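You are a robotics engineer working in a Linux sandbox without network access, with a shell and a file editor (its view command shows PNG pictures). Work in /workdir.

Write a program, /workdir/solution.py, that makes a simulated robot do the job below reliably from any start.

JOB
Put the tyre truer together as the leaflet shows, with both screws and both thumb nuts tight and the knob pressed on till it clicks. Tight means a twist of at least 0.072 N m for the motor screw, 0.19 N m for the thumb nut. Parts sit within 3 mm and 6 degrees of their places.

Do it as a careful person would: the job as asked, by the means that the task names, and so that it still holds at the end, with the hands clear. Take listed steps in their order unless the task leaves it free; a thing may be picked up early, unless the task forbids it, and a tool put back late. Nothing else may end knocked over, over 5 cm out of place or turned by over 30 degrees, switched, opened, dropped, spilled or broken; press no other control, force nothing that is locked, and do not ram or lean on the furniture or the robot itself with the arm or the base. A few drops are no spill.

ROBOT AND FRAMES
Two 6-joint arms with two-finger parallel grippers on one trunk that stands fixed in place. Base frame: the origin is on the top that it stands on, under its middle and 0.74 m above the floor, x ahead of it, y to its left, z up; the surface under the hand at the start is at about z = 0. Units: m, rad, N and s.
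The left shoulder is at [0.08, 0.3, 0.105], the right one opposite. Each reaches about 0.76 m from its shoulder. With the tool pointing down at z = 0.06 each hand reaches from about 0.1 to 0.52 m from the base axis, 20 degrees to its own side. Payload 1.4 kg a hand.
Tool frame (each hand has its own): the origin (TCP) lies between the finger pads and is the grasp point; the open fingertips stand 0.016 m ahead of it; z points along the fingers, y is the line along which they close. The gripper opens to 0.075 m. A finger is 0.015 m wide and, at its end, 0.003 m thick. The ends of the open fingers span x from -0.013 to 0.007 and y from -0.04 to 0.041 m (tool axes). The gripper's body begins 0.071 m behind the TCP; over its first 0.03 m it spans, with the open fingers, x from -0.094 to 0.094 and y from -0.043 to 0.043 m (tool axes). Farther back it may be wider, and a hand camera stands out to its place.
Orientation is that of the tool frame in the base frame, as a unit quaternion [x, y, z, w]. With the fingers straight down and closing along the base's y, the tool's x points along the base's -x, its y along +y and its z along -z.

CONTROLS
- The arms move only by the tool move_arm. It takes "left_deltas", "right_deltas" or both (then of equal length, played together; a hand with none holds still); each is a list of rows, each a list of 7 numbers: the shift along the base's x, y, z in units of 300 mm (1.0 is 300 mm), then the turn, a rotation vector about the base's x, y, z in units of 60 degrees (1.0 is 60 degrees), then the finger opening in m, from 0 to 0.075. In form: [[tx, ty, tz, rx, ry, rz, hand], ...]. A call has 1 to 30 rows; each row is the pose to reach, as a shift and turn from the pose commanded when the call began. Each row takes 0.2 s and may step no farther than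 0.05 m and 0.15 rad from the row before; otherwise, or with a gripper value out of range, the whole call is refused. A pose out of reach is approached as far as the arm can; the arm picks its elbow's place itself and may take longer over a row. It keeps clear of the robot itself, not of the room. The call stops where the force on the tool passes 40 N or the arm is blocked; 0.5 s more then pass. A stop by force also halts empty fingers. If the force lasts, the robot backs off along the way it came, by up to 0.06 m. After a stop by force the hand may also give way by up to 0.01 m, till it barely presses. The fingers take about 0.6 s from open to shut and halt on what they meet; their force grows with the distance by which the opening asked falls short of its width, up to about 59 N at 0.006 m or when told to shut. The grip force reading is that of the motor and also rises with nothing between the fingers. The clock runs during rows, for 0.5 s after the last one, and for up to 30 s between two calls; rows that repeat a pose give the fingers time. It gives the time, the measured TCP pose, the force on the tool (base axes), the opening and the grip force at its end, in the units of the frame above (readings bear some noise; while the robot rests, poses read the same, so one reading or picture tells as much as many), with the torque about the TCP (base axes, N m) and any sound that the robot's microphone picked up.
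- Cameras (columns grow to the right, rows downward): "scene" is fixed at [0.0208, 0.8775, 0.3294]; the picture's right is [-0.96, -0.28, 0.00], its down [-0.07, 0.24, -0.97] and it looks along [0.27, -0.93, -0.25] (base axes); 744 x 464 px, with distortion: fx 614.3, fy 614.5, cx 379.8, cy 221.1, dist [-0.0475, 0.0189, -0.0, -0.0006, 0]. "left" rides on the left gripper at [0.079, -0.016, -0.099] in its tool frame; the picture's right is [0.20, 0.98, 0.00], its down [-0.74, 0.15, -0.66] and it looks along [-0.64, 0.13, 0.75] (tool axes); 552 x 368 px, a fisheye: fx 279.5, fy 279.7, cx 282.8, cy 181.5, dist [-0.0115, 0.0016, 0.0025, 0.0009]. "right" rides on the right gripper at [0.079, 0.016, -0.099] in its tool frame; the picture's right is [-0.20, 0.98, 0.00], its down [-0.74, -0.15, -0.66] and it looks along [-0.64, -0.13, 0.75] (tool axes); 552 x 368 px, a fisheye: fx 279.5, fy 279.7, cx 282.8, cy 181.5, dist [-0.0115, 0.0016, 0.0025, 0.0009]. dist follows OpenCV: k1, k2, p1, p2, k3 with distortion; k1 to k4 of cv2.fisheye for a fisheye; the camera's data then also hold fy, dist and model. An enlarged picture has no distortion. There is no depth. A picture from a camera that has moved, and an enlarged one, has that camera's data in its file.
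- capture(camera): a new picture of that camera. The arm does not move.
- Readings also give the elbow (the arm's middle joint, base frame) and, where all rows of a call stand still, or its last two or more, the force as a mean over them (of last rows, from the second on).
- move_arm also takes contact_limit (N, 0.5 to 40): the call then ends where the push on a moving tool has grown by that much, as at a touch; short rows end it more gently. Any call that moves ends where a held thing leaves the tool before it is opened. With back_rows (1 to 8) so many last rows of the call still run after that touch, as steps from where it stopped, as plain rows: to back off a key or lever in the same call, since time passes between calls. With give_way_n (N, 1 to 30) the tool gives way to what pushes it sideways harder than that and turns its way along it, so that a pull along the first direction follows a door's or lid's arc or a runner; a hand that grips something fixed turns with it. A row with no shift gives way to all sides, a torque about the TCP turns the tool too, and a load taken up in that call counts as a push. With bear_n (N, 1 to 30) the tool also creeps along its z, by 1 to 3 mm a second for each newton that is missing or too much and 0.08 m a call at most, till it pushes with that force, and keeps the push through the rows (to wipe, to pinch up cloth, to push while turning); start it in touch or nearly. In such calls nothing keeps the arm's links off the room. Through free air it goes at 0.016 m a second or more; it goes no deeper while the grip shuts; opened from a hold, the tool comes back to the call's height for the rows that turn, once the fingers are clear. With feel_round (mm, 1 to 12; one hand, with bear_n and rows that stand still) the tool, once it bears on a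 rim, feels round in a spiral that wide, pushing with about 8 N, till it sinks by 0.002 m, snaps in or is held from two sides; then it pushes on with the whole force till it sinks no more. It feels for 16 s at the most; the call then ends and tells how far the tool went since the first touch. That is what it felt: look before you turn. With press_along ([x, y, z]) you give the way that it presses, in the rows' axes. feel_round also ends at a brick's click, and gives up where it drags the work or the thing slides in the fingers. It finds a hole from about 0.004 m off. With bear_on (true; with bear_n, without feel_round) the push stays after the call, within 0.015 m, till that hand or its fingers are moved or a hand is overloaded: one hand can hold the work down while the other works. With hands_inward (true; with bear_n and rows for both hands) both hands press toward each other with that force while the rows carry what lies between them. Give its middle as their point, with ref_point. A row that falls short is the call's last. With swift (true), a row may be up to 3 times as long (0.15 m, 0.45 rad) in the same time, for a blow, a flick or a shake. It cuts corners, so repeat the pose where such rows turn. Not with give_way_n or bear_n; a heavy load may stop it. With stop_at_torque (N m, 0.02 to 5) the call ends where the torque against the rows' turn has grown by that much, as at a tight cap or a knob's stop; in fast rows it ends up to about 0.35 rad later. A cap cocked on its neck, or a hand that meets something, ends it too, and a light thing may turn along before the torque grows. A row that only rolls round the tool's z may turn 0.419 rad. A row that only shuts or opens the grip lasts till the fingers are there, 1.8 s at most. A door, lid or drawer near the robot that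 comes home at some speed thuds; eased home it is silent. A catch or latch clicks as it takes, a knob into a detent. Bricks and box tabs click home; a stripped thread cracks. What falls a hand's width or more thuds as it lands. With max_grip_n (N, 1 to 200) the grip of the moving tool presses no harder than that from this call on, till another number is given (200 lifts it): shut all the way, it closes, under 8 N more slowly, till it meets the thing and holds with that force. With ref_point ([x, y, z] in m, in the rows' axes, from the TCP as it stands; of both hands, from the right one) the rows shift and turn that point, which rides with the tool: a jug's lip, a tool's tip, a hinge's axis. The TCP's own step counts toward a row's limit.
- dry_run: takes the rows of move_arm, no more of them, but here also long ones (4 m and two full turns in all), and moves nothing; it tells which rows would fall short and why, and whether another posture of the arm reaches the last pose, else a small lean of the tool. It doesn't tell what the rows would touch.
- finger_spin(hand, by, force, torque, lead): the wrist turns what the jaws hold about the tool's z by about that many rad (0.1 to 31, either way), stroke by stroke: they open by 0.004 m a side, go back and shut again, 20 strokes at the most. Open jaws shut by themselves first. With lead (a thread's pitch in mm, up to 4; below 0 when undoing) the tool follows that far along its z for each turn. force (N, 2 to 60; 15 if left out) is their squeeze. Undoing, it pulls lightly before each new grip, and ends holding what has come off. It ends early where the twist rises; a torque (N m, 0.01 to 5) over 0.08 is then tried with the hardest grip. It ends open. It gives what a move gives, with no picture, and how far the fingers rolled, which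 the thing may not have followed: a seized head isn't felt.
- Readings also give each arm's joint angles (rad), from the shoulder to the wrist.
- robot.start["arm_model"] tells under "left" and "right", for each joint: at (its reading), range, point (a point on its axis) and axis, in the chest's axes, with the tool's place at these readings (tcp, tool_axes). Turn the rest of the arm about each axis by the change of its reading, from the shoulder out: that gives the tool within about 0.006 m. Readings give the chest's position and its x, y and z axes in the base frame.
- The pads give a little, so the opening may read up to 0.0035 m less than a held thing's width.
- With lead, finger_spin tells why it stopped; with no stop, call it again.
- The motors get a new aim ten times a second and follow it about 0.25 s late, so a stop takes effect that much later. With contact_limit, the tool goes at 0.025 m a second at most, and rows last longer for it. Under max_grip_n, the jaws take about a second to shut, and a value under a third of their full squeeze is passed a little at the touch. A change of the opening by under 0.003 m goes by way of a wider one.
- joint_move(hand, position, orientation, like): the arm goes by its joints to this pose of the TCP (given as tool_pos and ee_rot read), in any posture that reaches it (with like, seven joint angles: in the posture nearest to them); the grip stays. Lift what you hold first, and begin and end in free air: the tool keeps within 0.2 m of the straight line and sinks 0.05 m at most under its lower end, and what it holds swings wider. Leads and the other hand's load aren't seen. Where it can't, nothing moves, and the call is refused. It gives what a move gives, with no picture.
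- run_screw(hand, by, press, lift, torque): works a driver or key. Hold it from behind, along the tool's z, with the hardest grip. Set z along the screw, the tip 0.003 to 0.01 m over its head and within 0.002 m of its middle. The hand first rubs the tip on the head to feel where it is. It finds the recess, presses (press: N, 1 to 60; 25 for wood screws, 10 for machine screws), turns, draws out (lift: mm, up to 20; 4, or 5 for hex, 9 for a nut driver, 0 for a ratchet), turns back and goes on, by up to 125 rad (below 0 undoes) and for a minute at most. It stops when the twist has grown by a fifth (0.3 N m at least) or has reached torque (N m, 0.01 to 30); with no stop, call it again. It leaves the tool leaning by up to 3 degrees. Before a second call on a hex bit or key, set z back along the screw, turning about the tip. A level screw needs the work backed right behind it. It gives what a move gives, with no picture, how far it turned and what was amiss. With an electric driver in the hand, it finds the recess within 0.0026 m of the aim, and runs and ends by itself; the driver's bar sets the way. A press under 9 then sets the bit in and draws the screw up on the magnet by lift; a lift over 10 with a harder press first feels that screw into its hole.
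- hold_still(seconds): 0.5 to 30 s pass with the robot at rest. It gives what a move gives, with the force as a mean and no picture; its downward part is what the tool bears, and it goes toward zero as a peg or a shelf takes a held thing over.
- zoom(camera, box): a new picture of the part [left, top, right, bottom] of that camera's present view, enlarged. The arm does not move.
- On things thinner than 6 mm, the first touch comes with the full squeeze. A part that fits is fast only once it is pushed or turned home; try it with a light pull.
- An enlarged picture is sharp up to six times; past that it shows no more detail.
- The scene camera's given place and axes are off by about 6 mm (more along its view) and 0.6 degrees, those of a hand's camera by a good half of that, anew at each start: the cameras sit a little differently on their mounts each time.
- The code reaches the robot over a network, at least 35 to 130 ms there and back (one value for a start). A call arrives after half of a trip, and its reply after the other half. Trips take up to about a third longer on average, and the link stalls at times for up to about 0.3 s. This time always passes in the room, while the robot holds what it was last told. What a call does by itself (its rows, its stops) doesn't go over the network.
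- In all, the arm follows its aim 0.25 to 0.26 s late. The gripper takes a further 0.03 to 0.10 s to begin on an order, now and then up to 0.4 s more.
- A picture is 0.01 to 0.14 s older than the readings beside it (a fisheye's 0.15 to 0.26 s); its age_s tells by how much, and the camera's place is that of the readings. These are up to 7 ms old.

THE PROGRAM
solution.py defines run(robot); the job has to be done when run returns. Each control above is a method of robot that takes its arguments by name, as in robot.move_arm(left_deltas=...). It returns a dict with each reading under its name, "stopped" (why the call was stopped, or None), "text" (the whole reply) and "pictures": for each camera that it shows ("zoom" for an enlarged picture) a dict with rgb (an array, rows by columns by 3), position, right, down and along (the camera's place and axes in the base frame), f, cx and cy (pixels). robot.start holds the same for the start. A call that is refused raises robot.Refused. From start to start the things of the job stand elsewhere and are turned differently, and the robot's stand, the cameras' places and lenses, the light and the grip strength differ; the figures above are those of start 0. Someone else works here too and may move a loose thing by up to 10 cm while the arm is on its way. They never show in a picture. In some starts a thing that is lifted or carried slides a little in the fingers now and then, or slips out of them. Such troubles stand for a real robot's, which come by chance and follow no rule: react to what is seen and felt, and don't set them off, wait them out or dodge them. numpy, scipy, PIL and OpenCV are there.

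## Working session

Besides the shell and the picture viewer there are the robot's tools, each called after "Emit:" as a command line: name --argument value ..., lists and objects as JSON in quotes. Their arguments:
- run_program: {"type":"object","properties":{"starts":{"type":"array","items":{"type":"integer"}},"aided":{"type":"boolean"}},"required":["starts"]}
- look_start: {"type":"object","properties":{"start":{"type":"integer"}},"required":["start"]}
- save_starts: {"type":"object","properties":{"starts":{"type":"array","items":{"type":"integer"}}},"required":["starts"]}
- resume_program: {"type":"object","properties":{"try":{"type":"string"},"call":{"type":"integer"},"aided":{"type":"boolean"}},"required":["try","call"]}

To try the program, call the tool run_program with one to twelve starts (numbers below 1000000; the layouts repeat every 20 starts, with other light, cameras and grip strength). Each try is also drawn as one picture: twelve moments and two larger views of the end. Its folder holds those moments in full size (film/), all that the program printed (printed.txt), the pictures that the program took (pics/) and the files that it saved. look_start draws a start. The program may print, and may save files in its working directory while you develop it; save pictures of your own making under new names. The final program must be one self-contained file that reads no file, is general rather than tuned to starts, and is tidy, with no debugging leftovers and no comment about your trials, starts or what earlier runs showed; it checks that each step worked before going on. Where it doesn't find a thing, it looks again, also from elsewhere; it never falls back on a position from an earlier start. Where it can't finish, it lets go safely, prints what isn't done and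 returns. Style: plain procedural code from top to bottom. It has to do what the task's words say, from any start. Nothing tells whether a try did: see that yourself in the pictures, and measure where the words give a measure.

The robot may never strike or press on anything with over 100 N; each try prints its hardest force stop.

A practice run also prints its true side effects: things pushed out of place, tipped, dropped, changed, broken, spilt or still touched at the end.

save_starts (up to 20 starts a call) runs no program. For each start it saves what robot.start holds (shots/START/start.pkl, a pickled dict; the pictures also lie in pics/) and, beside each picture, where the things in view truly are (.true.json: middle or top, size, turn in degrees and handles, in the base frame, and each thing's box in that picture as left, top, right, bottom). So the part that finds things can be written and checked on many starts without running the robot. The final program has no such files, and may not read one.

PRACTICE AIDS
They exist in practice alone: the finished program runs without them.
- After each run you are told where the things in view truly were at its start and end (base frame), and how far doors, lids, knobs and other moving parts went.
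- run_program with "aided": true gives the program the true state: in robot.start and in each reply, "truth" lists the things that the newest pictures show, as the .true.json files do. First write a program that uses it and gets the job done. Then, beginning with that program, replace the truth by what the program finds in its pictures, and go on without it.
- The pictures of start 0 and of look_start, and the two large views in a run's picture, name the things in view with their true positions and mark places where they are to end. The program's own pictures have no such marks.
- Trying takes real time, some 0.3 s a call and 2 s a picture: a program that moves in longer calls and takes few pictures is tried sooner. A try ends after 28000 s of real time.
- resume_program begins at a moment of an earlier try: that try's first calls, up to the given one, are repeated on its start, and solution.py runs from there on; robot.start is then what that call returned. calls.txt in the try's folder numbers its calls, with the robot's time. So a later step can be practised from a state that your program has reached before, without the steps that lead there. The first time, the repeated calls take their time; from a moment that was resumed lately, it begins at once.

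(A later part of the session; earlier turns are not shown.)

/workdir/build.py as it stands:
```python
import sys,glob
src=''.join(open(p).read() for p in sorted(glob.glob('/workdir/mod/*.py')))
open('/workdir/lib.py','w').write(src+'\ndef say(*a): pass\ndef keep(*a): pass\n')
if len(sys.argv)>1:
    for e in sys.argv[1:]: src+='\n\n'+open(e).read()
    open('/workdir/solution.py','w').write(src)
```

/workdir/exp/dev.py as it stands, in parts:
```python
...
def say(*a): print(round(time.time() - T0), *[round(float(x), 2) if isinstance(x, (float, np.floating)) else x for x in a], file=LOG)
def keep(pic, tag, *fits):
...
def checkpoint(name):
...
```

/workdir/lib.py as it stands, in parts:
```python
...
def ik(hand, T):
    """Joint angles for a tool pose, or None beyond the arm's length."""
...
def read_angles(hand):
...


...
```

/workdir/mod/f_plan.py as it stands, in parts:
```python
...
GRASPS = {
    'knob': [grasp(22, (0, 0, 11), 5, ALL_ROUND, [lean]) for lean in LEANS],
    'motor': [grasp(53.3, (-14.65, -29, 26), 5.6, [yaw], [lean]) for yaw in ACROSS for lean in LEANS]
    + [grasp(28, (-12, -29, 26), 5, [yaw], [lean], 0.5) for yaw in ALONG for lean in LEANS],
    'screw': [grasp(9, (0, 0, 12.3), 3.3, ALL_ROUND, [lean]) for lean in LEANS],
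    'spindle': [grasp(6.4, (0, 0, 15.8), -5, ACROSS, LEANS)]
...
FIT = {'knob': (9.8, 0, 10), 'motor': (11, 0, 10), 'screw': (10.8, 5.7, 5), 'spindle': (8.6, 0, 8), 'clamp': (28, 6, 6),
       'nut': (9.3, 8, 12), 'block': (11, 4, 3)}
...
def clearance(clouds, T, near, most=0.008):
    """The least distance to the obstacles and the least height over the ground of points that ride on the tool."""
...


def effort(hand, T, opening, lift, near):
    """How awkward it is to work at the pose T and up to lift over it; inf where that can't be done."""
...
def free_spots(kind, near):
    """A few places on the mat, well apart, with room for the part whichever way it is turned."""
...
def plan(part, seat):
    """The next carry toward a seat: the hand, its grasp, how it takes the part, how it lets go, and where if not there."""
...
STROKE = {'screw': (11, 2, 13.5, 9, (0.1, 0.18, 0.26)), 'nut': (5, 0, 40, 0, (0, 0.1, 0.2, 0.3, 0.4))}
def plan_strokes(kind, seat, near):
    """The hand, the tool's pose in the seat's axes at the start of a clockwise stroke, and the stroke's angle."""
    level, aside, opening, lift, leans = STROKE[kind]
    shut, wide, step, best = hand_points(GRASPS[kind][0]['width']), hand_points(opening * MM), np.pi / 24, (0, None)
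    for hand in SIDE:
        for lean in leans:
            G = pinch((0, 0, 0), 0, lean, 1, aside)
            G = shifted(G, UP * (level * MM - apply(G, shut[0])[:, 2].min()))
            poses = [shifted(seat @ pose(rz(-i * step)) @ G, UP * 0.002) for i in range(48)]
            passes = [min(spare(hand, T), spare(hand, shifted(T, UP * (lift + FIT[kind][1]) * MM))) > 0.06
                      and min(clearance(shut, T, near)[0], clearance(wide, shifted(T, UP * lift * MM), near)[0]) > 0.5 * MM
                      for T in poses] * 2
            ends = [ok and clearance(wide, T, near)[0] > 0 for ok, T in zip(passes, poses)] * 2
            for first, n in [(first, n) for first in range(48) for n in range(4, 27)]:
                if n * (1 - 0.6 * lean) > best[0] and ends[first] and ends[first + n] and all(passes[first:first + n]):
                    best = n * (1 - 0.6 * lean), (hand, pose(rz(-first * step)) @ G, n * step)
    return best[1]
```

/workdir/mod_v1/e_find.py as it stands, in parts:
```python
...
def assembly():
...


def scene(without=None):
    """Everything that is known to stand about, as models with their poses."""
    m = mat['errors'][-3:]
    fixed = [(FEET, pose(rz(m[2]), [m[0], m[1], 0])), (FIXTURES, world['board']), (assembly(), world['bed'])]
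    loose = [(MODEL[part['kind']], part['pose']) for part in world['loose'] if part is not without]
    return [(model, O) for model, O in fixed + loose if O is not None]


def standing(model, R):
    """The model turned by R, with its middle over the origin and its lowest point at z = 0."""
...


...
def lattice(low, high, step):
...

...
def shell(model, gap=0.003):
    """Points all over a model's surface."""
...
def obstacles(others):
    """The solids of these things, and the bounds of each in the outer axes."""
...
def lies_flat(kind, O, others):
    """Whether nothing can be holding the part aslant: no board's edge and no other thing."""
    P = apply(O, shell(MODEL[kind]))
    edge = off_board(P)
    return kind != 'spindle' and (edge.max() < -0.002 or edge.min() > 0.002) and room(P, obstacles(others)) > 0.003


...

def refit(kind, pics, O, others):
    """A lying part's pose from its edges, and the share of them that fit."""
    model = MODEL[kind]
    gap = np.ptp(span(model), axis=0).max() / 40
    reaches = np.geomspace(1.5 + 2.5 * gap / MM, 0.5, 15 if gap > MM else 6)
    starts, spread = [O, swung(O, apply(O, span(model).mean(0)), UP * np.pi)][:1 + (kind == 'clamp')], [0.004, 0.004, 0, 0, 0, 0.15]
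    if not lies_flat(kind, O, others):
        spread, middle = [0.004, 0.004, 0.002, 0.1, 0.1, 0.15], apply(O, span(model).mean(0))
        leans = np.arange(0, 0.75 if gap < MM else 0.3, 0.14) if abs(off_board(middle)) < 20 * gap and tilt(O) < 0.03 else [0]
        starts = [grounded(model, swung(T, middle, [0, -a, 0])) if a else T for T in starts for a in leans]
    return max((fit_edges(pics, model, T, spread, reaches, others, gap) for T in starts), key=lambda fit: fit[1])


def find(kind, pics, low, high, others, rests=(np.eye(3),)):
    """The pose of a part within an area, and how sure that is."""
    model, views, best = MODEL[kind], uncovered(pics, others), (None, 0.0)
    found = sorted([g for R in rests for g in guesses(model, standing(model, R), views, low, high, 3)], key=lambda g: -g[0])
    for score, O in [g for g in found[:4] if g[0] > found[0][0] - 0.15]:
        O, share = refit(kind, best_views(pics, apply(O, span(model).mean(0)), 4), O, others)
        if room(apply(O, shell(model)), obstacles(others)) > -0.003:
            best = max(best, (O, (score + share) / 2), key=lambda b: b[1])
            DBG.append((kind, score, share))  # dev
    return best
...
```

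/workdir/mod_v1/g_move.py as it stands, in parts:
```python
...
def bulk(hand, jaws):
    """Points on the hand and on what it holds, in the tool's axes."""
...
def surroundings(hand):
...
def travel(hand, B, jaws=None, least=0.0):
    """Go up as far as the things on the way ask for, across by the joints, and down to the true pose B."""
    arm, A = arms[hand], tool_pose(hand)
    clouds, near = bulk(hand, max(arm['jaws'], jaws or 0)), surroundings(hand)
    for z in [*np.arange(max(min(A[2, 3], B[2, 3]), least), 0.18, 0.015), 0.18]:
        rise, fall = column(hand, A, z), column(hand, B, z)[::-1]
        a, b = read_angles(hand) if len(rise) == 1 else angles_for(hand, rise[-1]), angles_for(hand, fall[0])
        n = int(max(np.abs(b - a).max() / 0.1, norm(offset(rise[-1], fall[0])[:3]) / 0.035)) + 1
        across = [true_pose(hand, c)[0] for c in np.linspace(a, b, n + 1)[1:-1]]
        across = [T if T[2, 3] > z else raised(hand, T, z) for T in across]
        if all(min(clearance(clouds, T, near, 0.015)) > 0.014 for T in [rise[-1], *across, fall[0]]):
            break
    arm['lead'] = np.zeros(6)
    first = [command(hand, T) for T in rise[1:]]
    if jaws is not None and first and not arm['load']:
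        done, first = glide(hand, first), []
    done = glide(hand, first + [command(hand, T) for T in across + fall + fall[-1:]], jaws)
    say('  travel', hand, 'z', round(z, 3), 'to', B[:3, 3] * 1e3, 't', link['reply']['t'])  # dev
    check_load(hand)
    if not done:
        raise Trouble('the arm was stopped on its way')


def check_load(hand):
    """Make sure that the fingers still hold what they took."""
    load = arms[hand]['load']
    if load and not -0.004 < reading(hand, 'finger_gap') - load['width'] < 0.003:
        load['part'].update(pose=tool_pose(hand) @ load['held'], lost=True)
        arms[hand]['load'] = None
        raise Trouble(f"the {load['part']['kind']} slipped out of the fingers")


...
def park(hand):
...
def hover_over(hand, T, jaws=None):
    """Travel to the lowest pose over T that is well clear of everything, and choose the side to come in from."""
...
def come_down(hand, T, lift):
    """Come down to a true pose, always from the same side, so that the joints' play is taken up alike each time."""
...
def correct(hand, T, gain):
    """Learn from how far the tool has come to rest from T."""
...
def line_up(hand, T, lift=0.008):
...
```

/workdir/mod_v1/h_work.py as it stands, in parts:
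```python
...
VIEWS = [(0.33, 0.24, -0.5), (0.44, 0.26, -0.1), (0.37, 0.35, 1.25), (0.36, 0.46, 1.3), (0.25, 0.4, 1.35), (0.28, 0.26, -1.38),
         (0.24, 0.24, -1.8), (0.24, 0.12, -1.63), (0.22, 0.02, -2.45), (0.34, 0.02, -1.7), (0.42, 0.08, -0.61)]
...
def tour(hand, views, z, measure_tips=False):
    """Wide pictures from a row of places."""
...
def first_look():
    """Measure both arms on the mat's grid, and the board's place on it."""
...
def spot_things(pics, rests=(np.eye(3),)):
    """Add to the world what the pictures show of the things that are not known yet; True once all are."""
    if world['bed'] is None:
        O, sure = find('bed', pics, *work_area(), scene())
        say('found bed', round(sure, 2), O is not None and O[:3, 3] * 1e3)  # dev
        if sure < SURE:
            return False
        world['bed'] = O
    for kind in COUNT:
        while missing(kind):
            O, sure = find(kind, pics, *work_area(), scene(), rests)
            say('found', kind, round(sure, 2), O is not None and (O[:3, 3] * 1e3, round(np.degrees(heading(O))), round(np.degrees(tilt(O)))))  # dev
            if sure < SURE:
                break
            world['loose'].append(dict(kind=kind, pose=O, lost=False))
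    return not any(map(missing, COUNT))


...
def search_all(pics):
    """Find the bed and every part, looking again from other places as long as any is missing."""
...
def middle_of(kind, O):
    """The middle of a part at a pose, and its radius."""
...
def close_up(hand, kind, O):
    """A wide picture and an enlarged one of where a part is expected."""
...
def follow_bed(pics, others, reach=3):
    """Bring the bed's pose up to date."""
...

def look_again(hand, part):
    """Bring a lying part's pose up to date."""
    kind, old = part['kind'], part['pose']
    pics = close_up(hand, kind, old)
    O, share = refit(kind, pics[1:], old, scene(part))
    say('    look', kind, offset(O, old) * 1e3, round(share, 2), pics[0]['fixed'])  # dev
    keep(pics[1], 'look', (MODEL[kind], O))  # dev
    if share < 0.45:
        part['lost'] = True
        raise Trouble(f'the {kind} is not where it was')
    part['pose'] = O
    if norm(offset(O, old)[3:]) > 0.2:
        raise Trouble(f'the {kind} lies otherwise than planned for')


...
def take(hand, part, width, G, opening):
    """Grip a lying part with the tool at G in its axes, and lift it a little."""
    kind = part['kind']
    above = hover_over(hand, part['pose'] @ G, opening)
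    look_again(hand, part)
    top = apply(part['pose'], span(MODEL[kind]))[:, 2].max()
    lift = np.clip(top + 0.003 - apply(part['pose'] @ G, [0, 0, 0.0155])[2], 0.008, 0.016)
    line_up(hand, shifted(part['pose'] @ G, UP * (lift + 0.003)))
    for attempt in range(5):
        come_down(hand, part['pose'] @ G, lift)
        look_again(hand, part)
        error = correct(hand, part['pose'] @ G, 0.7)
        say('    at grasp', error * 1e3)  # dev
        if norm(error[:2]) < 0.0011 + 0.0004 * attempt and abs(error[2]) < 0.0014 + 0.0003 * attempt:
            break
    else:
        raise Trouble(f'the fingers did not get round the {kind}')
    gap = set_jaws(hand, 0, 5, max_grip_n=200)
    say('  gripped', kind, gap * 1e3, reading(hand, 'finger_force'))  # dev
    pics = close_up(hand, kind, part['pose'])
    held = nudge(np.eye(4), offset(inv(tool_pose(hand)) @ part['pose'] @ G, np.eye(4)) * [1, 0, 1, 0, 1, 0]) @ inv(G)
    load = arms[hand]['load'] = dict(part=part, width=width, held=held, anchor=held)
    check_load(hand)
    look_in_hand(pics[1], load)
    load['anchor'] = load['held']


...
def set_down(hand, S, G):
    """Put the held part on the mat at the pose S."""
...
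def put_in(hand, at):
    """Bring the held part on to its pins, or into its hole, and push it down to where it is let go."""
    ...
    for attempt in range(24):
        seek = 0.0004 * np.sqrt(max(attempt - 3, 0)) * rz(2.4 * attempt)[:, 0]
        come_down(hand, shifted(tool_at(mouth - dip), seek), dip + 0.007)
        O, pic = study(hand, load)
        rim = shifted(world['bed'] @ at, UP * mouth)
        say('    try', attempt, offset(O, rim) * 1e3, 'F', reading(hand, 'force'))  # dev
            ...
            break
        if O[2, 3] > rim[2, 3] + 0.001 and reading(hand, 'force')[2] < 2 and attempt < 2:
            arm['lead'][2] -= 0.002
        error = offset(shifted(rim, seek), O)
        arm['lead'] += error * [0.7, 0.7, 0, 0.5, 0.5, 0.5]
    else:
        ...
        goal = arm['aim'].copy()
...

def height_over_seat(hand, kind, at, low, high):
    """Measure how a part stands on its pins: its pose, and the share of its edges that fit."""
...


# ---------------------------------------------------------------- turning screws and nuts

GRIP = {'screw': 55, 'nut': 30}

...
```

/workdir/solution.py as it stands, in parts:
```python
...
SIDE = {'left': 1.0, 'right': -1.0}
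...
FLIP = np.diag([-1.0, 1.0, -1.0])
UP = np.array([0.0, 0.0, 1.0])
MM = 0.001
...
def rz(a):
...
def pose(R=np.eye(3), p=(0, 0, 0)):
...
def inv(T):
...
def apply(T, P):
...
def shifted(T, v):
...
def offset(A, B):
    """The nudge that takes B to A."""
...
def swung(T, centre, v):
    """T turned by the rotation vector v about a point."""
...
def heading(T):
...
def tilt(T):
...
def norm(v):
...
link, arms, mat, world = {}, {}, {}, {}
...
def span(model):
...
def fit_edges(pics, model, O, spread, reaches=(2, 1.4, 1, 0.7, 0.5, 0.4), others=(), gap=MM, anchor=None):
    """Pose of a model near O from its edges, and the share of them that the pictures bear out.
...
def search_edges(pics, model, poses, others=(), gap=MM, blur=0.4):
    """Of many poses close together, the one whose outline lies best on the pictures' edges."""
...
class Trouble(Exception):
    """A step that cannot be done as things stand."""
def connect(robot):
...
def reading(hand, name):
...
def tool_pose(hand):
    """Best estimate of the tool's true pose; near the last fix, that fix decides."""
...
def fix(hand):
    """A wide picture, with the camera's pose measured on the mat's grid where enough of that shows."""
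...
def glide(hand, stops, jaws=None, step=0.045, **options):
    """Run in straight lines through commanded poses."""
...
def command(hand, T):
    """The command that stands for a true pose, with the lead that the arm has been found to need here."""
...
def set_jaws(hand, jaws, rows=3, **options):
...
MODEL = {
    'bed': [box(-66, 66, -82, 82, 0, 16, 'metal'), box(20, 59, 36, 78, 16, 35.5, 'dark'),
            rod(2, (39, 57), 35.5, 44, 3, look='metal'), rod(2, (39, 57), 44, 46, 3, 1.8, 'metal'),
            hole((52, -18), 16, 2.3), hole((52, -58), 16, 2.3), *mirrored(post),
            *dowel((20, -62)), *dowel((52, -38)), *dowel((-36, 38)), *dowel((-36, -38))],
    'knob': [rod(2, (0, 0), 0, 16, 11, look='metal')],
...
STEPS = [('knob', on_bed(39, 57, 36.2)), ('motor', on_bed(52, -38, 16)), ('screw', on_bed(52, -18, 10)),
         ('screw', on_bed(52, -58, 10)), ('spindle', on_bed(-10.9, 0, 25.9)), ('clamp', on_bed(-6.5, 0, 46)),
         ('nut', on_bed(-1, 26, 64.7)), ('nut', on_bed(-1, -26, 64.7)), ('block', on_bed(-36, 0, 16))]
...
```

```bash
cd /workdir; python - <<'E'
def sub(f,a,b,n=1):
    s=open(f).read();assert s.count(a)>=1,(f,a);open(f,'w').write(s.replace(a,b) if n==0 else s.replace(a,b,n))
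f='mod/f_plan.py'
sub(f,"ends = [ok and clearance(wide, T, near)[0] > 0 for","ends = [ok and clearance(wide, T, near)[0] > 1.6 * MM for")
f='mod/e_find.py'
sub(f,'''def refit(kind, pics, O, others):
    """A lying part's pose from its edges, and the share of them that fit."""
    model = MODEL[kind]
    gap = np.ptp(span(model), axis=0).max() / 40
    reaches = np.geomspace(1.5 + 2.5 * gap / MM, 0.5, 15 if gap > MM else 6)
    starts, spread = [O, swung(O, apply(O, span(model).mean(0)), UP * np.pi)][:1 + (kind == 'clamp')], [0.004, 0.004, 0, 0, 0, 0.15]
''','''def refit(kind, pics, O, others, either_way=True):
    """A lying part's pose from its edges, and the share of them that fit."""
    model = model_of(kind)
    gap = np.ptp(span(model), axis=0).max() / 40
    reaches, spread = np.geomspace(1.5 + 2.5 * gap / MM, 0.5, 15 if gap > MM else 6), [0.004, 0.004, 0, 0, 0, 0.15]
    if gap < MM:
        O = search_edges(pics, model, [shifted(O, [*d, 0]) for d in lattice([-0.004] * 2, [0.004] * 2, 0.0004)], others, gap, 0.3)
        reaches, spread[5] = reaches[2:], spread[5] * (tilt(O) % np.pi > 0.8 and tilt(O) < 2.3)
    starts = [O, swung(O, apply(O, span(model).mean(0)), UP * np.pi)][:1 + (kind == 'clamp' and either_way)]
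''')
sub(f,"(tilt(O) % np.pi > 0.8 and tilt(O) < 2.3)","(abs(O[2, 2]) < 0.7)")
sub(f,"spread, middle = [0.004, 0.004, 0.002, 0.1, 0.1, 0.15], apply","spread, middle = [0.004, 0.004, 0.002, 0.1, 0.1, spread[5]], apply")
sub(f,"model, views, best = MODEL[kind], uncovered","model, views, best = model_of(kind), uncovered")
sub(f,'''def scene(without=None):''','''def model_of(kind):
    return assembly() if kind == 'bed' else MODEL[kind]


def scene(without=None):''')
sub(f,"P = apply(O, shell(MODEL[kind]))\n    edge","P = apply(O, shell(model_of(kind)))\n    edge")
f='mod/g_move.py'
sub(f,"        load['part'].update(pose=tool_pose(hand) @ load['held'], lost=True)\n        arms[hand]['load'] = None\n","        say('GAP', reading(hand, 'finger_gap'), tool_pose(hand)[:3, 3] * 1e3)  # dev\n        arms[hand]['load'] = None\n")
sub(f,"    clouds, near = bulk(hand, max(arm['jaws'], jaws or 0)), surroundings(hand)\n","""    clouds, near = bulk(hand, max(arm['jaws'], jaws or 0)), surroundings(hand)
    if norm((A - B)[:2, 3]) > 0.04:
        least = max(least, 0.06 + max(T[2, 3] - apply(T, np.vstack(clouds))[:, 2].min() for T in (A, B)))
""")
f='mod/h_work.py'
s=open(f).read()
s=s.replace("dict(kind=kind, pose=O, lost=False)","dict(kind=kind, pose=O)")
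s=s.replace('''def look_again(hand, part):''','''def look_again(hand, part, either_way=False):''').replace("refit(kind, pics[1:], old, scene(part))","refit(kind, pics[1:], old, scene(part), either_way)")
s=s.replace("        part['lost'] = True\n","")
s=s.replace('''    look_again(hand, part)
    top =''','''    look_again(hand, part, True)
    top =''').replace("    above = hover_over(hand, part['pose'] @ G, opening)","    hover_over(hand, part['pose'] @ G, opening)")
s=s.replace('''        if O[2, 3] > rim[2, 3] + 0.001 and reading(hand, 'force')[2] < 2 and attempt < 2:
            arm['lead'][2] -= 0.002
''','''        if O[2, 3] > rim[2, 3] + 0.001 and attempt % 3 == 0:
            arm['lead'][2] = max(arm['lead'][2] - 0.002, -0.006)
        elif O[2, 3] > rim[2, 3] + 0.001:
            ray = O[:3, 3] - pic['T'][:3, 3]
            O = shifted(O, ray * (rim[2, 3] - O[2, 3]) / ray[2])
            load['held'] = load['anchor'] = inv(tool_pose(hand)) @ O
''')
i=s.index("GRIP = {");s=s[:i]+'''# The squeeze (N) at which the fingers slip on a part that is tight, and the twist (N m) that shows it.
GRIP = {'screw': (55, 0.085), 'nut': (30, 0.23)}


def tighten(part, at):
    """Turn a screw or a nut down stroke by stroke, until it is seated and the fingers slip on it."""
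    kind = part['kind']
    (opening, lift), height, (squeeze, enough) = np.array(STROKE[kind][2:4]) * MM, FIT[kind][1] * MM, GRIP[kind]
    strokes = plan_strokes(kind, world['bed'] @ at, obstacles(scene(part)))
    if strokes is None:
        raise Trouble(f'no hand can turn the {kind}')
    hand, G, sweep = strokes
    say('strokes', hand, np.degrees(sweep), 'lean', np.arccos(-G[2, 2]), 'yaw', np.degrees(heading(world['bed'] @ at @ G @ pose(FLIP))))  # dev
    arm, angles = arms[hand], np.linspace(0, sweep, int(sweep / 0.135) + 2)

    def arc(up=0.0):
        rise = np.clip(height - 0.0015, -0.0005, 0.003) if kind == 'screw' else max(height, 0)
        return [shifted(world['bed'] @ at @ pose(rz(-a)) @ G, UP * (rise + up)) for a in angles]

    hover_over(hand, arc()[0], opening)
    height = height_over_seat(hand, part, at, -0.002, FIT[kind][0] * MM + 0.002)
    line_up(hand, arc(0.012)[0])
    come_down(hand, arc()[0], 0.012)
    usual, heights, idle, tight = arm['lead'].copy(), [], [], 0
    for stroke in range(int(90 / sweep)):
        height = height_over_seat(hand, part, at, height - 0.0015, height + 0.001)
        heights.append(height)
        if len(heights) > 8 and heights[-9] - height < 0.0003:
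            break
        for _ in range(3):
            error = correct(hand, arc()[0], 0.5)
            arm['lead'] = usual + np.clip(arm['lead'] - usual, -0.0025, 0.0025)
            say('    start', error * 1e3, 'lead', arms[hand]['lead'][:3] * 1e3, 'F', reading(hand, 'force'))  # dev
            if norm(error[:2]) < 0.003 and -0.002 < error[2] < 0.0025:
                break
            come_down(hand, arc()[0], 0.008)
            fix(hand)
        count = min(len(angles), 12) if tight else len(angles)
        aims = [command(hand, T) for T in arc(-0.001 if kind == 'screw' else -0.003)[:count]]
        glide(hand, [arm['aim']] * 2 + aims[1:] + aims[-1:], 0, max_grip_n=squeeze, stop_at_torque=0.5)
        twist = reading(hand, 'wrist_torque')[2]
        say('  stroke', stroke, 'height', round(height * 1e3, 2), 'twist', reading(hand, 'wrist_torque'), 'F', reading(hand, 'force'), 'gap', reading(hand, 'finger_gap') * 1e3, reading(hand, 'finger_force'), 't', link['reply']['t'])  # dev
        if height > 0.0015 and twist < 0.15:
            idle.append(twist)
        firm = twist > np.median(idle or [0.06]) + enough and height < (0.0012 if kind == 'screw' else 0.004)
        tight += firm
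        if firm and tight > 1:
            set_jaws(hand, opening)
            return
        back = [command(hand, T) for T in arc(lift)[::-1]]
        back = back[int(np.argmin([norm(offset(T, arm['aim'])[3:]) for T in back])):]
        down = [command(hand, arc(lift * u)[0]) for u in ((1, 0.7, 0.4, 0.2, 0, 0) if lift else (0,))]
        glide(hand, [arm['aim']] * 2 + back[:1] + back + down, opening)
    raise Trouble(f'the {kind} did not get tight')


# ---------------------------------------------------------------- the job

def carry(part, at):
    """Take a part to its seat, or to a place on the mat where it can be taken better."""
    kind = part['kind']
    route = plan(part, world['bed'] @ at)
    if route is None:
        raise Trouble(f'no hand can take the {kind}')
    hand, i, (_, G, opening), (_, H, _), stage = route
    say('PLAN', kind, hand, i, round(route[2][0], 1), round(route[3][0], 1), 'stage', stage is not None and stage[:3, 3] * 1e3, 't', link['reply']['t'])  # dev
    take(hand, part, GRASPS[kind][i]['width'], G, opening)
    load = arms[hand]['load']
    load['held'] = load['anchor'] = load['held'] @ G @ inv(H)
    if stage is not None:
        set_down(hand, stage, H)
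        return None
    put_in(hand, at)
    return hand


def fit(kind, at):
    """One of the leaflet's steps."""
    part = next((part for part in world['loose'] if part['kind'] == kind), None)
    if part is None:
        raise Trouble(f'no {kind} was found')
    hand = carry(part, at) or carry(part, at) or carry(part, at)
    if hand is None:
        raise Trouble(f'no hand can fit the {kind}')
    if kind in STROKE:
        tighten(part, at)
    else:
        glide(hand, [shifted(arms[hand]['aim'], UP * 0.012)] * 2)
        if height_over_seat(hand, part, at, -0.002, FIT[kind][0] * MM + 0.002) > (0.004 if kind == 'clamp' else 0.0025):
            raise Trouble(f'the {kind} is not seated')
    world['loose'] = [other for other in world['loose'] if other is not part]
    world['fitted'].append((kind, at))


def start_afresh():
    """Put down what the hands hold, and find everything anew."""
    for hand, arm in arms.items():
        if arm['load']:
            part = arm['load']['part']
            spots = free_spots(part['kind'], obstacles(scene(part)))
            R = (tool_pose(hand) @ arm['load']['held'])[:3, :3]
            places = [pose(rz(heading(R) + yaw), spot) @ standing(MODEL[part['kind']], np.eye(3)) for spot in spots for yaw in (0, 0.5, -0.5, 1, -1)]
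            near = obstacles(scene(part))
            set_down(hand, min(places, key=lambda S: effort(hand, S @ inv(arm['load']['held']), arm['load']['width'] + 0.011, 0.025, near)), None)
        elif not arm['parked']:
            set_jaws(hand, reading(hand, 'finger_gap') + 0.004)
    pics = []
    for hand in SIDE:
        park(hand)
    for hand in SIDE:
        pics += tour(hand, VIEWS, 0.17)
    world.update(bed=None, loose=[])
    search_all(pics)


def do_steps():
    for kind, at in STEPS[len(world['fitted']):]:
        for attempt in range(3):
            try:
                fit(kind, at)
                break
            except Trouble as trouble:
                say('TROUBLE', trouble)  # dev
                if attempt == 2 or 'seated' in str(trouble) or 'tight' in str(trouble): raise  # dev
                start_afresh()
        checkpoint(f'step{len(world["fitted"])}')  # dev
'''
i=s.index("def height_over_seat");j=s.index("# ---------------------------------------------------------------- turning screws")
s=s[:i]+'''def height_over_seat(hand, part, at, low, high):
    """Measure how far a part on its pins stands over its seat, at the corner that is farthest off."""
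    kind, model = part['kind'], MODEL[part['kind']]
    O = shifted(world['bed'] @ at, UP * (low + high) / 2)
    pics = close_up(hand, kind, O)
    follow_bed(pics, [(model, O)], 2)
    seat, others, gap = world['bed'] @ at, [(assembly(), world['bed'])], middle_of(kind, at)[1] / 25
    O = search_edges(pics[1:], model, [shifted(seat, UP * z) for z in np.arange(low, high, 0.0002)], others, gap)
    free = 0.0 if kind in STROKE else 0.05
    O, share = fit_edges(pics[1:], model, O, [0.0003, 0.0003, 0.003, free, free, free / 5], (1.5, 1, 0.7, 0.5, 0.4)[2 * (free == 0):], others, gap)
    keep(pics[1], 'seat', (MODEL[kind], O))  # dev
    say('    over seat', offset(O, seat) * 1e3, round(share, 2))  # dev
    if share < 0.4:
        raise Trouble(f'the {kind} is not on its pins')
    part['pose'] = O
    return (apply(O, span(model)) - apply(seat, span(model)))[:, 2].max()


'''+s[j:]
open(f,'w').write(s)
E
cat > exp/m2.py <<'E'
def main(robot):
    del STEPS[2:4]
    connect(robot)
    search_all(first_look())
    checkpoint('survey')
    do_steps()
    for hand in SIDE: park(hand)
E
python build.py exp/dev.py exp/m2.py; python -m pyflakes solution.py 2>/dev/null | head; time python tmp/strokes.py '[0,2,7,17,19]'; cat tmp/det.py | head -30
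```

```text
0 [385.  77.] 0 l sw 120 lean 0.10 yaw   30 | l sw 158 lean 0.26 yaw   45 | l sw 195 lean 0.10 yaw   83 | l sw 195 lean 0.10 yaw   75
2 [373. -35.] 1 r sw  30 lean 0.18 yaw   15 | r sw 188 lean 0.10 yaw   98 | l sw 195 lean 0.10 yaw   68 | r sw 165 lean 0.10 yaw  120
7 [366.   5.] 0 l sw 120 lean 0.10 yaw   30 | l sw 195 lean 0.18 yaw   53 | l sw 195 lean 0.00 yaw   68 | l sw 195 lean 0.10 yaw   60
17 [379.  19.] 0 l sw 112 lean 0.18 yaw   15 | r sw 150 lean 0.18 yaw   98 | l sw 195 lean 0.10 yaw   75 | l sw 195 lean 0.10 yaw   68
19 [321.  23.] 2 l sw 120 lean 0.10 yaw   30 | l sw 195 lean 0.10 yaw   68 | l sw 195 lean 0.00 yaw   68 | l sw 195 lean 0.00 yaw   68
from sv import *
ims=[];lab=[]
for n in eval(sys.argv[1]):
    L=load(n);tr,b,_=truth(n);low=np.array([0.07,-0.56]);high=np.array([b[0]+0.17,0.5]);line=f'{n:2d}';t0=time.time()
    for kind in ['bed','motor','block','spindle','clamp','knob','nut','nut','screw','screw','screw']:
        DBG.clear();O,s=find(kind,L,low,high,scene())
        if O is None: line+=f' | {kind} -';continue
        c=[(norm((T-O)[:2,3]),T,t) for k,T,t in tr if k==kind];d,T,t=min(c,key=lambda x:x[0]) if c else (9,O,0)
        dy=np.degrees((heading(O)-heading(T)+np.pi)%(2*np.pi)-np.pi) if kind in('bed','motor','block','clamp','spindle') else 0
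        if kind=='spindle':dy=(dy+90)%180-90
        sc=max(DBG,key=lambda x:x[1]+x[2])
        bad=d>0.003 or abs(dy)>3 or abs(np.degrees(tilt(O))-t)>4
        line+=f' | {kind[:3]} {sc[1]:.2f} {sc[2]:.2f}'+(f' !{d*1e3:.0f} {dy:.0f} t{np.degrees(tilt(O)):.0f}/{t}' if bad else '')
        if (bad and s>0.25) or 0.25<s<0.6:
            for p in best_views(L,O[:3,3],1): ims.append(crop(p,apply(O,span(MODEL[kind]).mean(0)),np.ptp(span(MODEL[kind]),axis=0).max()*0.7+0.005,[(MODEL[kind],O)],200));lab.append(f'{n} {kind} {s:.2f}')
        if kind=='bed':world['bed']=O
        else:world['loose'].append(dict(kind=kind,pose=O))
    print(line,f'{time.time()-t0:.0f}s',flush=True)
    pickle.dump(dict(world),open(f'/workdir/data/sv/world{n}.pkl','wb'))
if ims:montage(ims,8,labels=lab,path=sys.argv[2])
real	0m8.581s
user	0m8.537s
sys	0m0.107s
```

```bash
cd /workdir; sed -i 's/near)\[0\] > 1.6 \* MM for/near)[0] > 0 for/' mod/f_plan.py; python - <<'E'
f='mod/h_work.py';s=open(f).read()
s=s.replace("""'F', reading(hand, 'force'))  # dev
            if norm(error[:2]) < 0.003""","""'F', reading(hand, 'force'), 'lag', (read_angles(hand) - ik(hand, arm['aim'])) * 1e3)  # dev
            if norm(error[:2]) < 0.003""")
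s=s.replace("rz(heading(R) + yaw)","rz(np.arctan2(R[1, 0], R[0, 0]) + yaw)")
open(f,'w').write(s)
E
python build.py exp/dev.py exp/m2.py
```

```text
(no output)
```

Emit:
run_program --starts '[2,5,6,7,8,9]'

```text
start 2: the program ran to its end; ended at 690 s after 425 calls; force stops 0; side effects: none; picture: runs/032_start2/film.png
truly, at the start (base frame, m): truer motor middle [0.459, 0.155, 0.027], turned 45.0 degrees; wheel spindle middle [0.488, -0.146, 0.021], turned -88.0 degrees; spindle clamp middle [0.229, -0.284, 0.016], turned 153.0 degrees; abrasive block middle [0.188, -0.138, 0.024], turned -152.0 degrees; motor screw middle [0.511, 0.081, 0.014], turned 45.0 degrees; motor screw middle [0.273, -0.063, 0.014], turned 131.0 degrees; thumb nut middle [0.256, 0.077, 0.013], turned -94.0 degrees; thumb nut middle [0.425, -0.424, 0.013], turned 68.0 degrees; speed knob middle [0.283, 0.258, 0.014], turned -144.0 degrees; stubby screwdriver middle [0.389, 0.271, 0.054], turned 76.0 degrees; truer bed middle [0.378, -0.025, 0.043], turned -90.0 degrees; truer work board middle [0.37, -0.025, 0.02], turned -90.0 degrees; truer leaflet middle [0.645, 0.002, 0.133], turned -90.0 degrees
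truly, at the end (base frame, m): truer motor middle [0.409, -0.058, 0.043], turned -91.0 degrees; wheel spindle middle [0.366, -0.024, 0.048], turned -91.0 degrees; spindle clamp middle [0.37, -0.024, 0.063], turned -91.0 degrees; abrasive block middle [0.188, -0.138, 0.024], turned -152.0 degrees; motor screw middle [0.511, 0.081, 0.014], turned 45.0 degrees; thumb nut middle [0.376, 0.002, 0.08], turned -129.0 degrees; thumb nut middle [0.425, -0.424, 0.013], turned 68.0 degrees; speed knob middle [0.417, 0.032, 0.05], turned 5.0 degrees; truer bed middle [0.377, -0.024, 0.043], turned -91.0 degrees; truer work board middle [0.37, -0.025, 0.02], turned -90.0 degrees; truer leaflet middle [0.645, 0.002, 0.133], turned -90.0 degrees; stubby screwdriver middle [0.388, 0.271, 0.054], turned 52.0 degrees

start 5: the program ran to its end; ended at 205 s after 167 calls; force stops 0; side effects: none; picture: runs/032_start5/film.png
truly, at the start (base frame, m): truer motor middle [0.351, 0.213, 0.027], turned -170.0 degrees; wheel spindle middle [0.157, 0.045, 0.021], turned -106.0 degrees; spindle clamp middle [0.26, -0.216, 0.016], turned -117.0 degrees; abrasive block middle [0.427, -0.088, 0.025], turned -121.0 degrees; motor screw middle [0.438, 0.043, 0.014], turned -66.0 degrees; motor screw middle [0.262, 0.401, 0.014], turned 30.0 degrees; thumb nut middle [0.429, 0.19, 0.013], turned 155.0 degrees; thumb nut middle [0.167, -0.186, 0.013], turned 144.0 degrees; speed knob middle [0.406, 0.327, 0.014], turned -104.0 degrees; stubby screwdriver middle [0.339, 0.371, 0.054], turned 76.0 degrees; truer bed middle [0.328, 0.075, 0.043], turned -90.0 degrees; truer work board middle [0.32, 0.075, 0.02], turned -90.0 degrees; truer leaflet middle [0.592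, 0.075, 0.133], turned -90.0 degrees
truly, at the end (base frame, m): truer motor middle [0.361, 0.042, 0.043], turned -90.0 degrees; wheel spindle middle [0.16, 0.044, 0.021], turned -106.0 degrees; spindle clamp middle [0.26, -0.216, 0.016], turned -117.0 degrees; abrasive block middle [0.427, -0.088, 0.025], turned -121.0 degrees; motor screw middle [0.438, 0.043, 0.014], turned -66.0 degrees; motor screw middle [0.262, 0.401, 0.014], turned 30.0 degrees; thumb nut middle [0.429, 0.19, 0.013], turned 155.0 degrees; thumb nut middle [0.167, -0.186, 0.013], turned 144.0 degrees; speed knob middle [0.367, 0.132, 0.05], turned 136.0 degrees; stubby screwdriver middle [0.339, 0.371, 0.054], turned 75.0 degrees; truer work board middle [0.32, 0.075, 0.02], turned -90.0 degrees; truer bed middle [0.328, 0.075, 0.043], turned -90.0 degrees

start 6: the program ran to its end; ended at 603 s after 358 calls; force stops 0; side effects: none; picture: runs/032_start6/film.png
truly, at the start (base frame, m): truer motor middle [0.382, 0.135, 0.027], turned 170.0 degrees; wheel spindle middle [0.351, -0.231, 0.021], turned -71.0 degrees; spindle clamp middle [0.238, -0.261, 0.016], turned -119.0 degrees; abrasive block middle [0.453, -0.337, 0.025], turned 27.0 degrees; motor screw middle [0.482, 0.163, 0.014], turned -66.0 degrees; motor screw middle [0.262, 0.047, 0.014], turned -97.0 degrees; thumb nut middle [0.493, -0.211, 0.013], turned -19.0 degrees; thumb nut middle [0.399, -0.436, 0.013], turned -116.0 degrees; speed knob middle [0.197, 0.135, 0.011], turned -101.0 degrees; stubby screwdriver middle [0.389, 0.271, 0.054], turned 76.0 degrees; truer bed middle [0.378, -0.025, 0.043], turned -90.0 degrees; truer work board middle [0.37, -0.025, 0.02], turned -90.0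 degrees; truer leaflet middle [0.648, -0.012, 0.133], turned -91.0 degrees
truly, at the end (base frame, m): truer motor middle [0.41, -0.058, 0.043], turned -90.0 degrees; wheel spindle middle [0.367, -0.024, 0.048], turned -90.0 degrees; spindle clamp middle [0.371, -0.025, 0.063], turned -90.0 degrees; abrasive block middle [0.453, -0.337, 0.025], turned 27.0 degrees; motor screw middle [0.482, 0.163, 0.014], turned -66.0 degrees; motor screw middle [0.262, 0.047, 0.014], turned -97.0 degrees; thumb nut middle [0.377, 0.001, 0.08], turned -36.0 degrees; thumb nut middle [0.399, -0.436, 0.013], turned -116.0 degrees; speed knob middle [0.417, 0.032, 0.05], turned 108.0 degrees; truer bed middle [0.378, -0.025, 0.043], turned -90.0 degrees; truer work board middle [0.37, -0.025, 0.02], turned -90.0 degrees; truer leaflet middle [0.648, -0.012, 0.133], turned -91.0 degrees; stubby screwdriver middle [0.388, 0.271, 0.054], turned 52.0 degrees

start 7: the program ran to its end; ended at 754 s after 431 calls; force stops 0; side effects: none; picture: runs/032_start7/film.png
truly, at the start (base frame, m): truer motor middle [0.203, 0.075, 0.027], turned 62.0 degrees; wheel spindle middle [0.39, -0.125, 0.021], turned 2.0 degrees; spindle clamp middle [0.36, -0.2, 0.016], turned 14.0 degrees; abrasive block middle [0.277, -0.273, 0.025], turned -76.0 degrees; motor screw middle [0.344, 0.305, 0.014], turned -151.0 degrees; thumb nut middle [0.495, -0.176, 0.013], turned 21.0 degrees; thumb nut middle [0.087, -0.083, 0.007], turned 23.0 degrees; speed knob middle [0.441, 0.171, 0.014], turned 5.0 degrees; stubby screwdriver middle [0.388, 0.321, 0.054], turned 67.0 degrees; truer bed middle [0.378, 0.025, 0.043], turned -90.0 degrees; truer work board middle [0.37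, 0.025, 0.02], turned -90.0 degrees; truer leaflet middle [0.642, 0.025, 0.133], turned -90.0 degrees
truly, at the end (base frame, m): truer motor middle [0.41, -0.007, 0.043], turned -90.0 degrees; wheel spindle middle [0.366, 0.026, 0.048], turned -90.0 degrees; spindle clamp middle [0.37, 0.027, 0.063], turned -90.0 degrees; abrasive block middle [0.276, -0.273, 0.025], turned -77.0 degrees; motor screw middle [0.344, 0.305, 0.014], turned -151.0 degrees; thumb nut middle [0.375, 0.053, 0.08], turned 6.0 degrees; thumb nut middle [0.087, -0.083, 0.007], turned 23.0 degrees; speed knob middle [0.415, 0.084, 0.05], turned -105.0 degrees; truer bed middle [0.377, 0.027, 0.043], turned -90.0 degrees; truer work board middle [0.37, 0.025, 0.02], turned -90.0 degrees; truer leaflet middle [0.642, 0.025, 0.133], turned -90.0 degrees; stubby screwdriver middle [0.388, 0.321, 0.054], turned 54.0 degrees

start 8: the program ran to its end; ended at 730 s after 413 calls; force stops 0; side effects: none; picture: runs/032_start8/film.png
truly, at the start (base frame, m): truer motor middle [0.223, 0.22, 0.027], turned 156.0 degrees; wheel spindle middle [0.477, -0.19, 0.021], turned -152.0 degrees; spindle clamp middle [0.37, -0.215, 0.016], turned 60.0 degrees; abrasive block middle [0.463, -0.326, 0.025], turned 2.0 degrees; motor screw middle [0.319, 0.348, 0.014], turned 174.0 degrees; motor screw middle [0.255, 0.137, 0.014], turned -104.0 degrees; thumb nut middle [0.197, -0.175, 0.009], turned 122.0 degrees; thumb nut middle [0.219, 0.048, 0.013], turned -61.0 degrees; speed knob middle [0.255, 0.34, 0.014], turned -112.0 degrees; stubby screwdriver middle [0.389, 0.321, 0.054], turned 76.0 degrees; truer bed middle [0.378, 0.025, 0.043], turned -90.0 degrees; truer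 work board middle [0.37, 0.025, 0.02], turned -90.0 degrees; truer leaflet middle [0.642, 0.025, 0.133], turned -90.0 degrees
truly, at the end (base frame, m): truer motor middle [0.41, -0.008, 0.043], turned -90.0 degrees; wheel spindle middle [0.366, 0.025, 0.048], turned 90.0 degrees; spindle clamp middle [0.371, 0.026, 0.063], turned -90.0 degrees; abrasive block middle [0.463, -0.326, 0.025], turned 2.0 degrees; motor screw middle [0.319, 0.348, 0.014], turned 174.0 degrees; motor screw middle [0.255, 0.137, 0.014], turned -104.0 degrees; thumb nut middle [0.197, -0.175, 0.009], turned 122.0 degrees; thumb nut middle [0.376, 0.052, 0.08], turned 94.0 degrees; speed knob middle [0.416, 0.083, 0.05], turned -67.0 degrees; truer bed middle [0.377, 0.026, 0.043], turned -90.0 degrees; truer work board middle [0.37, 0.025, 0.02], turned -90.0 degrees; truer leaflet middle [0.642, 0.025, 0.133], turned -90.0 degrees; stubby screwdriver middle [0.388, 0.321, 0.054], turned 52.0 degrees

start 9: the program ran to its end; ended at 649 s after 390 calls; force stops 0; side effects: none; picture: runs/032_start9/film.png
truly, at the start (base frame, m): truer motor middle [0.416, 0.141, 0.027], turned 16.0 degrees; wheel spindle middle [0.17, -0.156, 0.021], turned 57.0 degrees; spindle clamp middle [0.359, -0.443, 0.016], turned 22.0 degrees; abrasive block middle [0.376, -0.363, 0.025], turned 168.0 degrees; motor screw middle [0.425, -0.067, 0.014], turned -137.0 degrees; motor screw middle [0.227, -0.024, 0.014], turned -71.0 degrees; thumb nut middle [0.192, -0.02, 0.013], turned -106.0 degrees; thumb nut middle [0.18, -0.329, 0.013], turned -86.0 degrees; speed knob middle [0.2, 0.148, 0.014], turned -17.0 degrees; stubby screwdriver middle [0.339, 0.221, 0.054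], turned 76.0 degrees; truer bed middle [0.328, -0.075, 0.043], turned -90.0 degrees; truer work board middle [0.32, -0.075, 0.02], turned -90.0 degrees; truer leaflet middle [0.592, -0.075, 0.133], turned -90.0 degrees
truly, at the end (base frame, m): truer motor middle [0.36, -0.109, 0.043], turned -89.0 degrees; wheel spindle middle [0.316, -0.076, 0.048], turned -89.0 degrees; spindle clamp middle [0.32, -0.076, 0.063], turned -89.0 degrees; abrasive block middle [0.376, -0.363, 0.025], turned 168.0 degrees; motor screw middle [0.425, -0.067, 0.014], turned -137.0 degrees; motor screw middle [0.227, -0.024, 0.014], turned -71.0 degrees; thumb nut middle [0.325, -0.05, 0.08], turned -6.0 degrees; thumb nut middle [0.18, -0.329, 0.013], turned -86.0 degrees; speed knob middle [0.365, -0.018, 0.05], turned 44.0 degrees; truer bed middle [0.326, -0.076, 0.043], turned -89.0 degrees; truer work board middle [0.32, -0.075, 0.02], turned -90.0 degrees; stubby screwdriver middle [0.338, 0.221, 0.054], turned 52.0 degrees; truer leaflet middle [0.592, -0.075, 0.133], turned -90.0 degrees; red tape gun middle [0.149, 0.742, 0.029], turned 2.0 degrees
```

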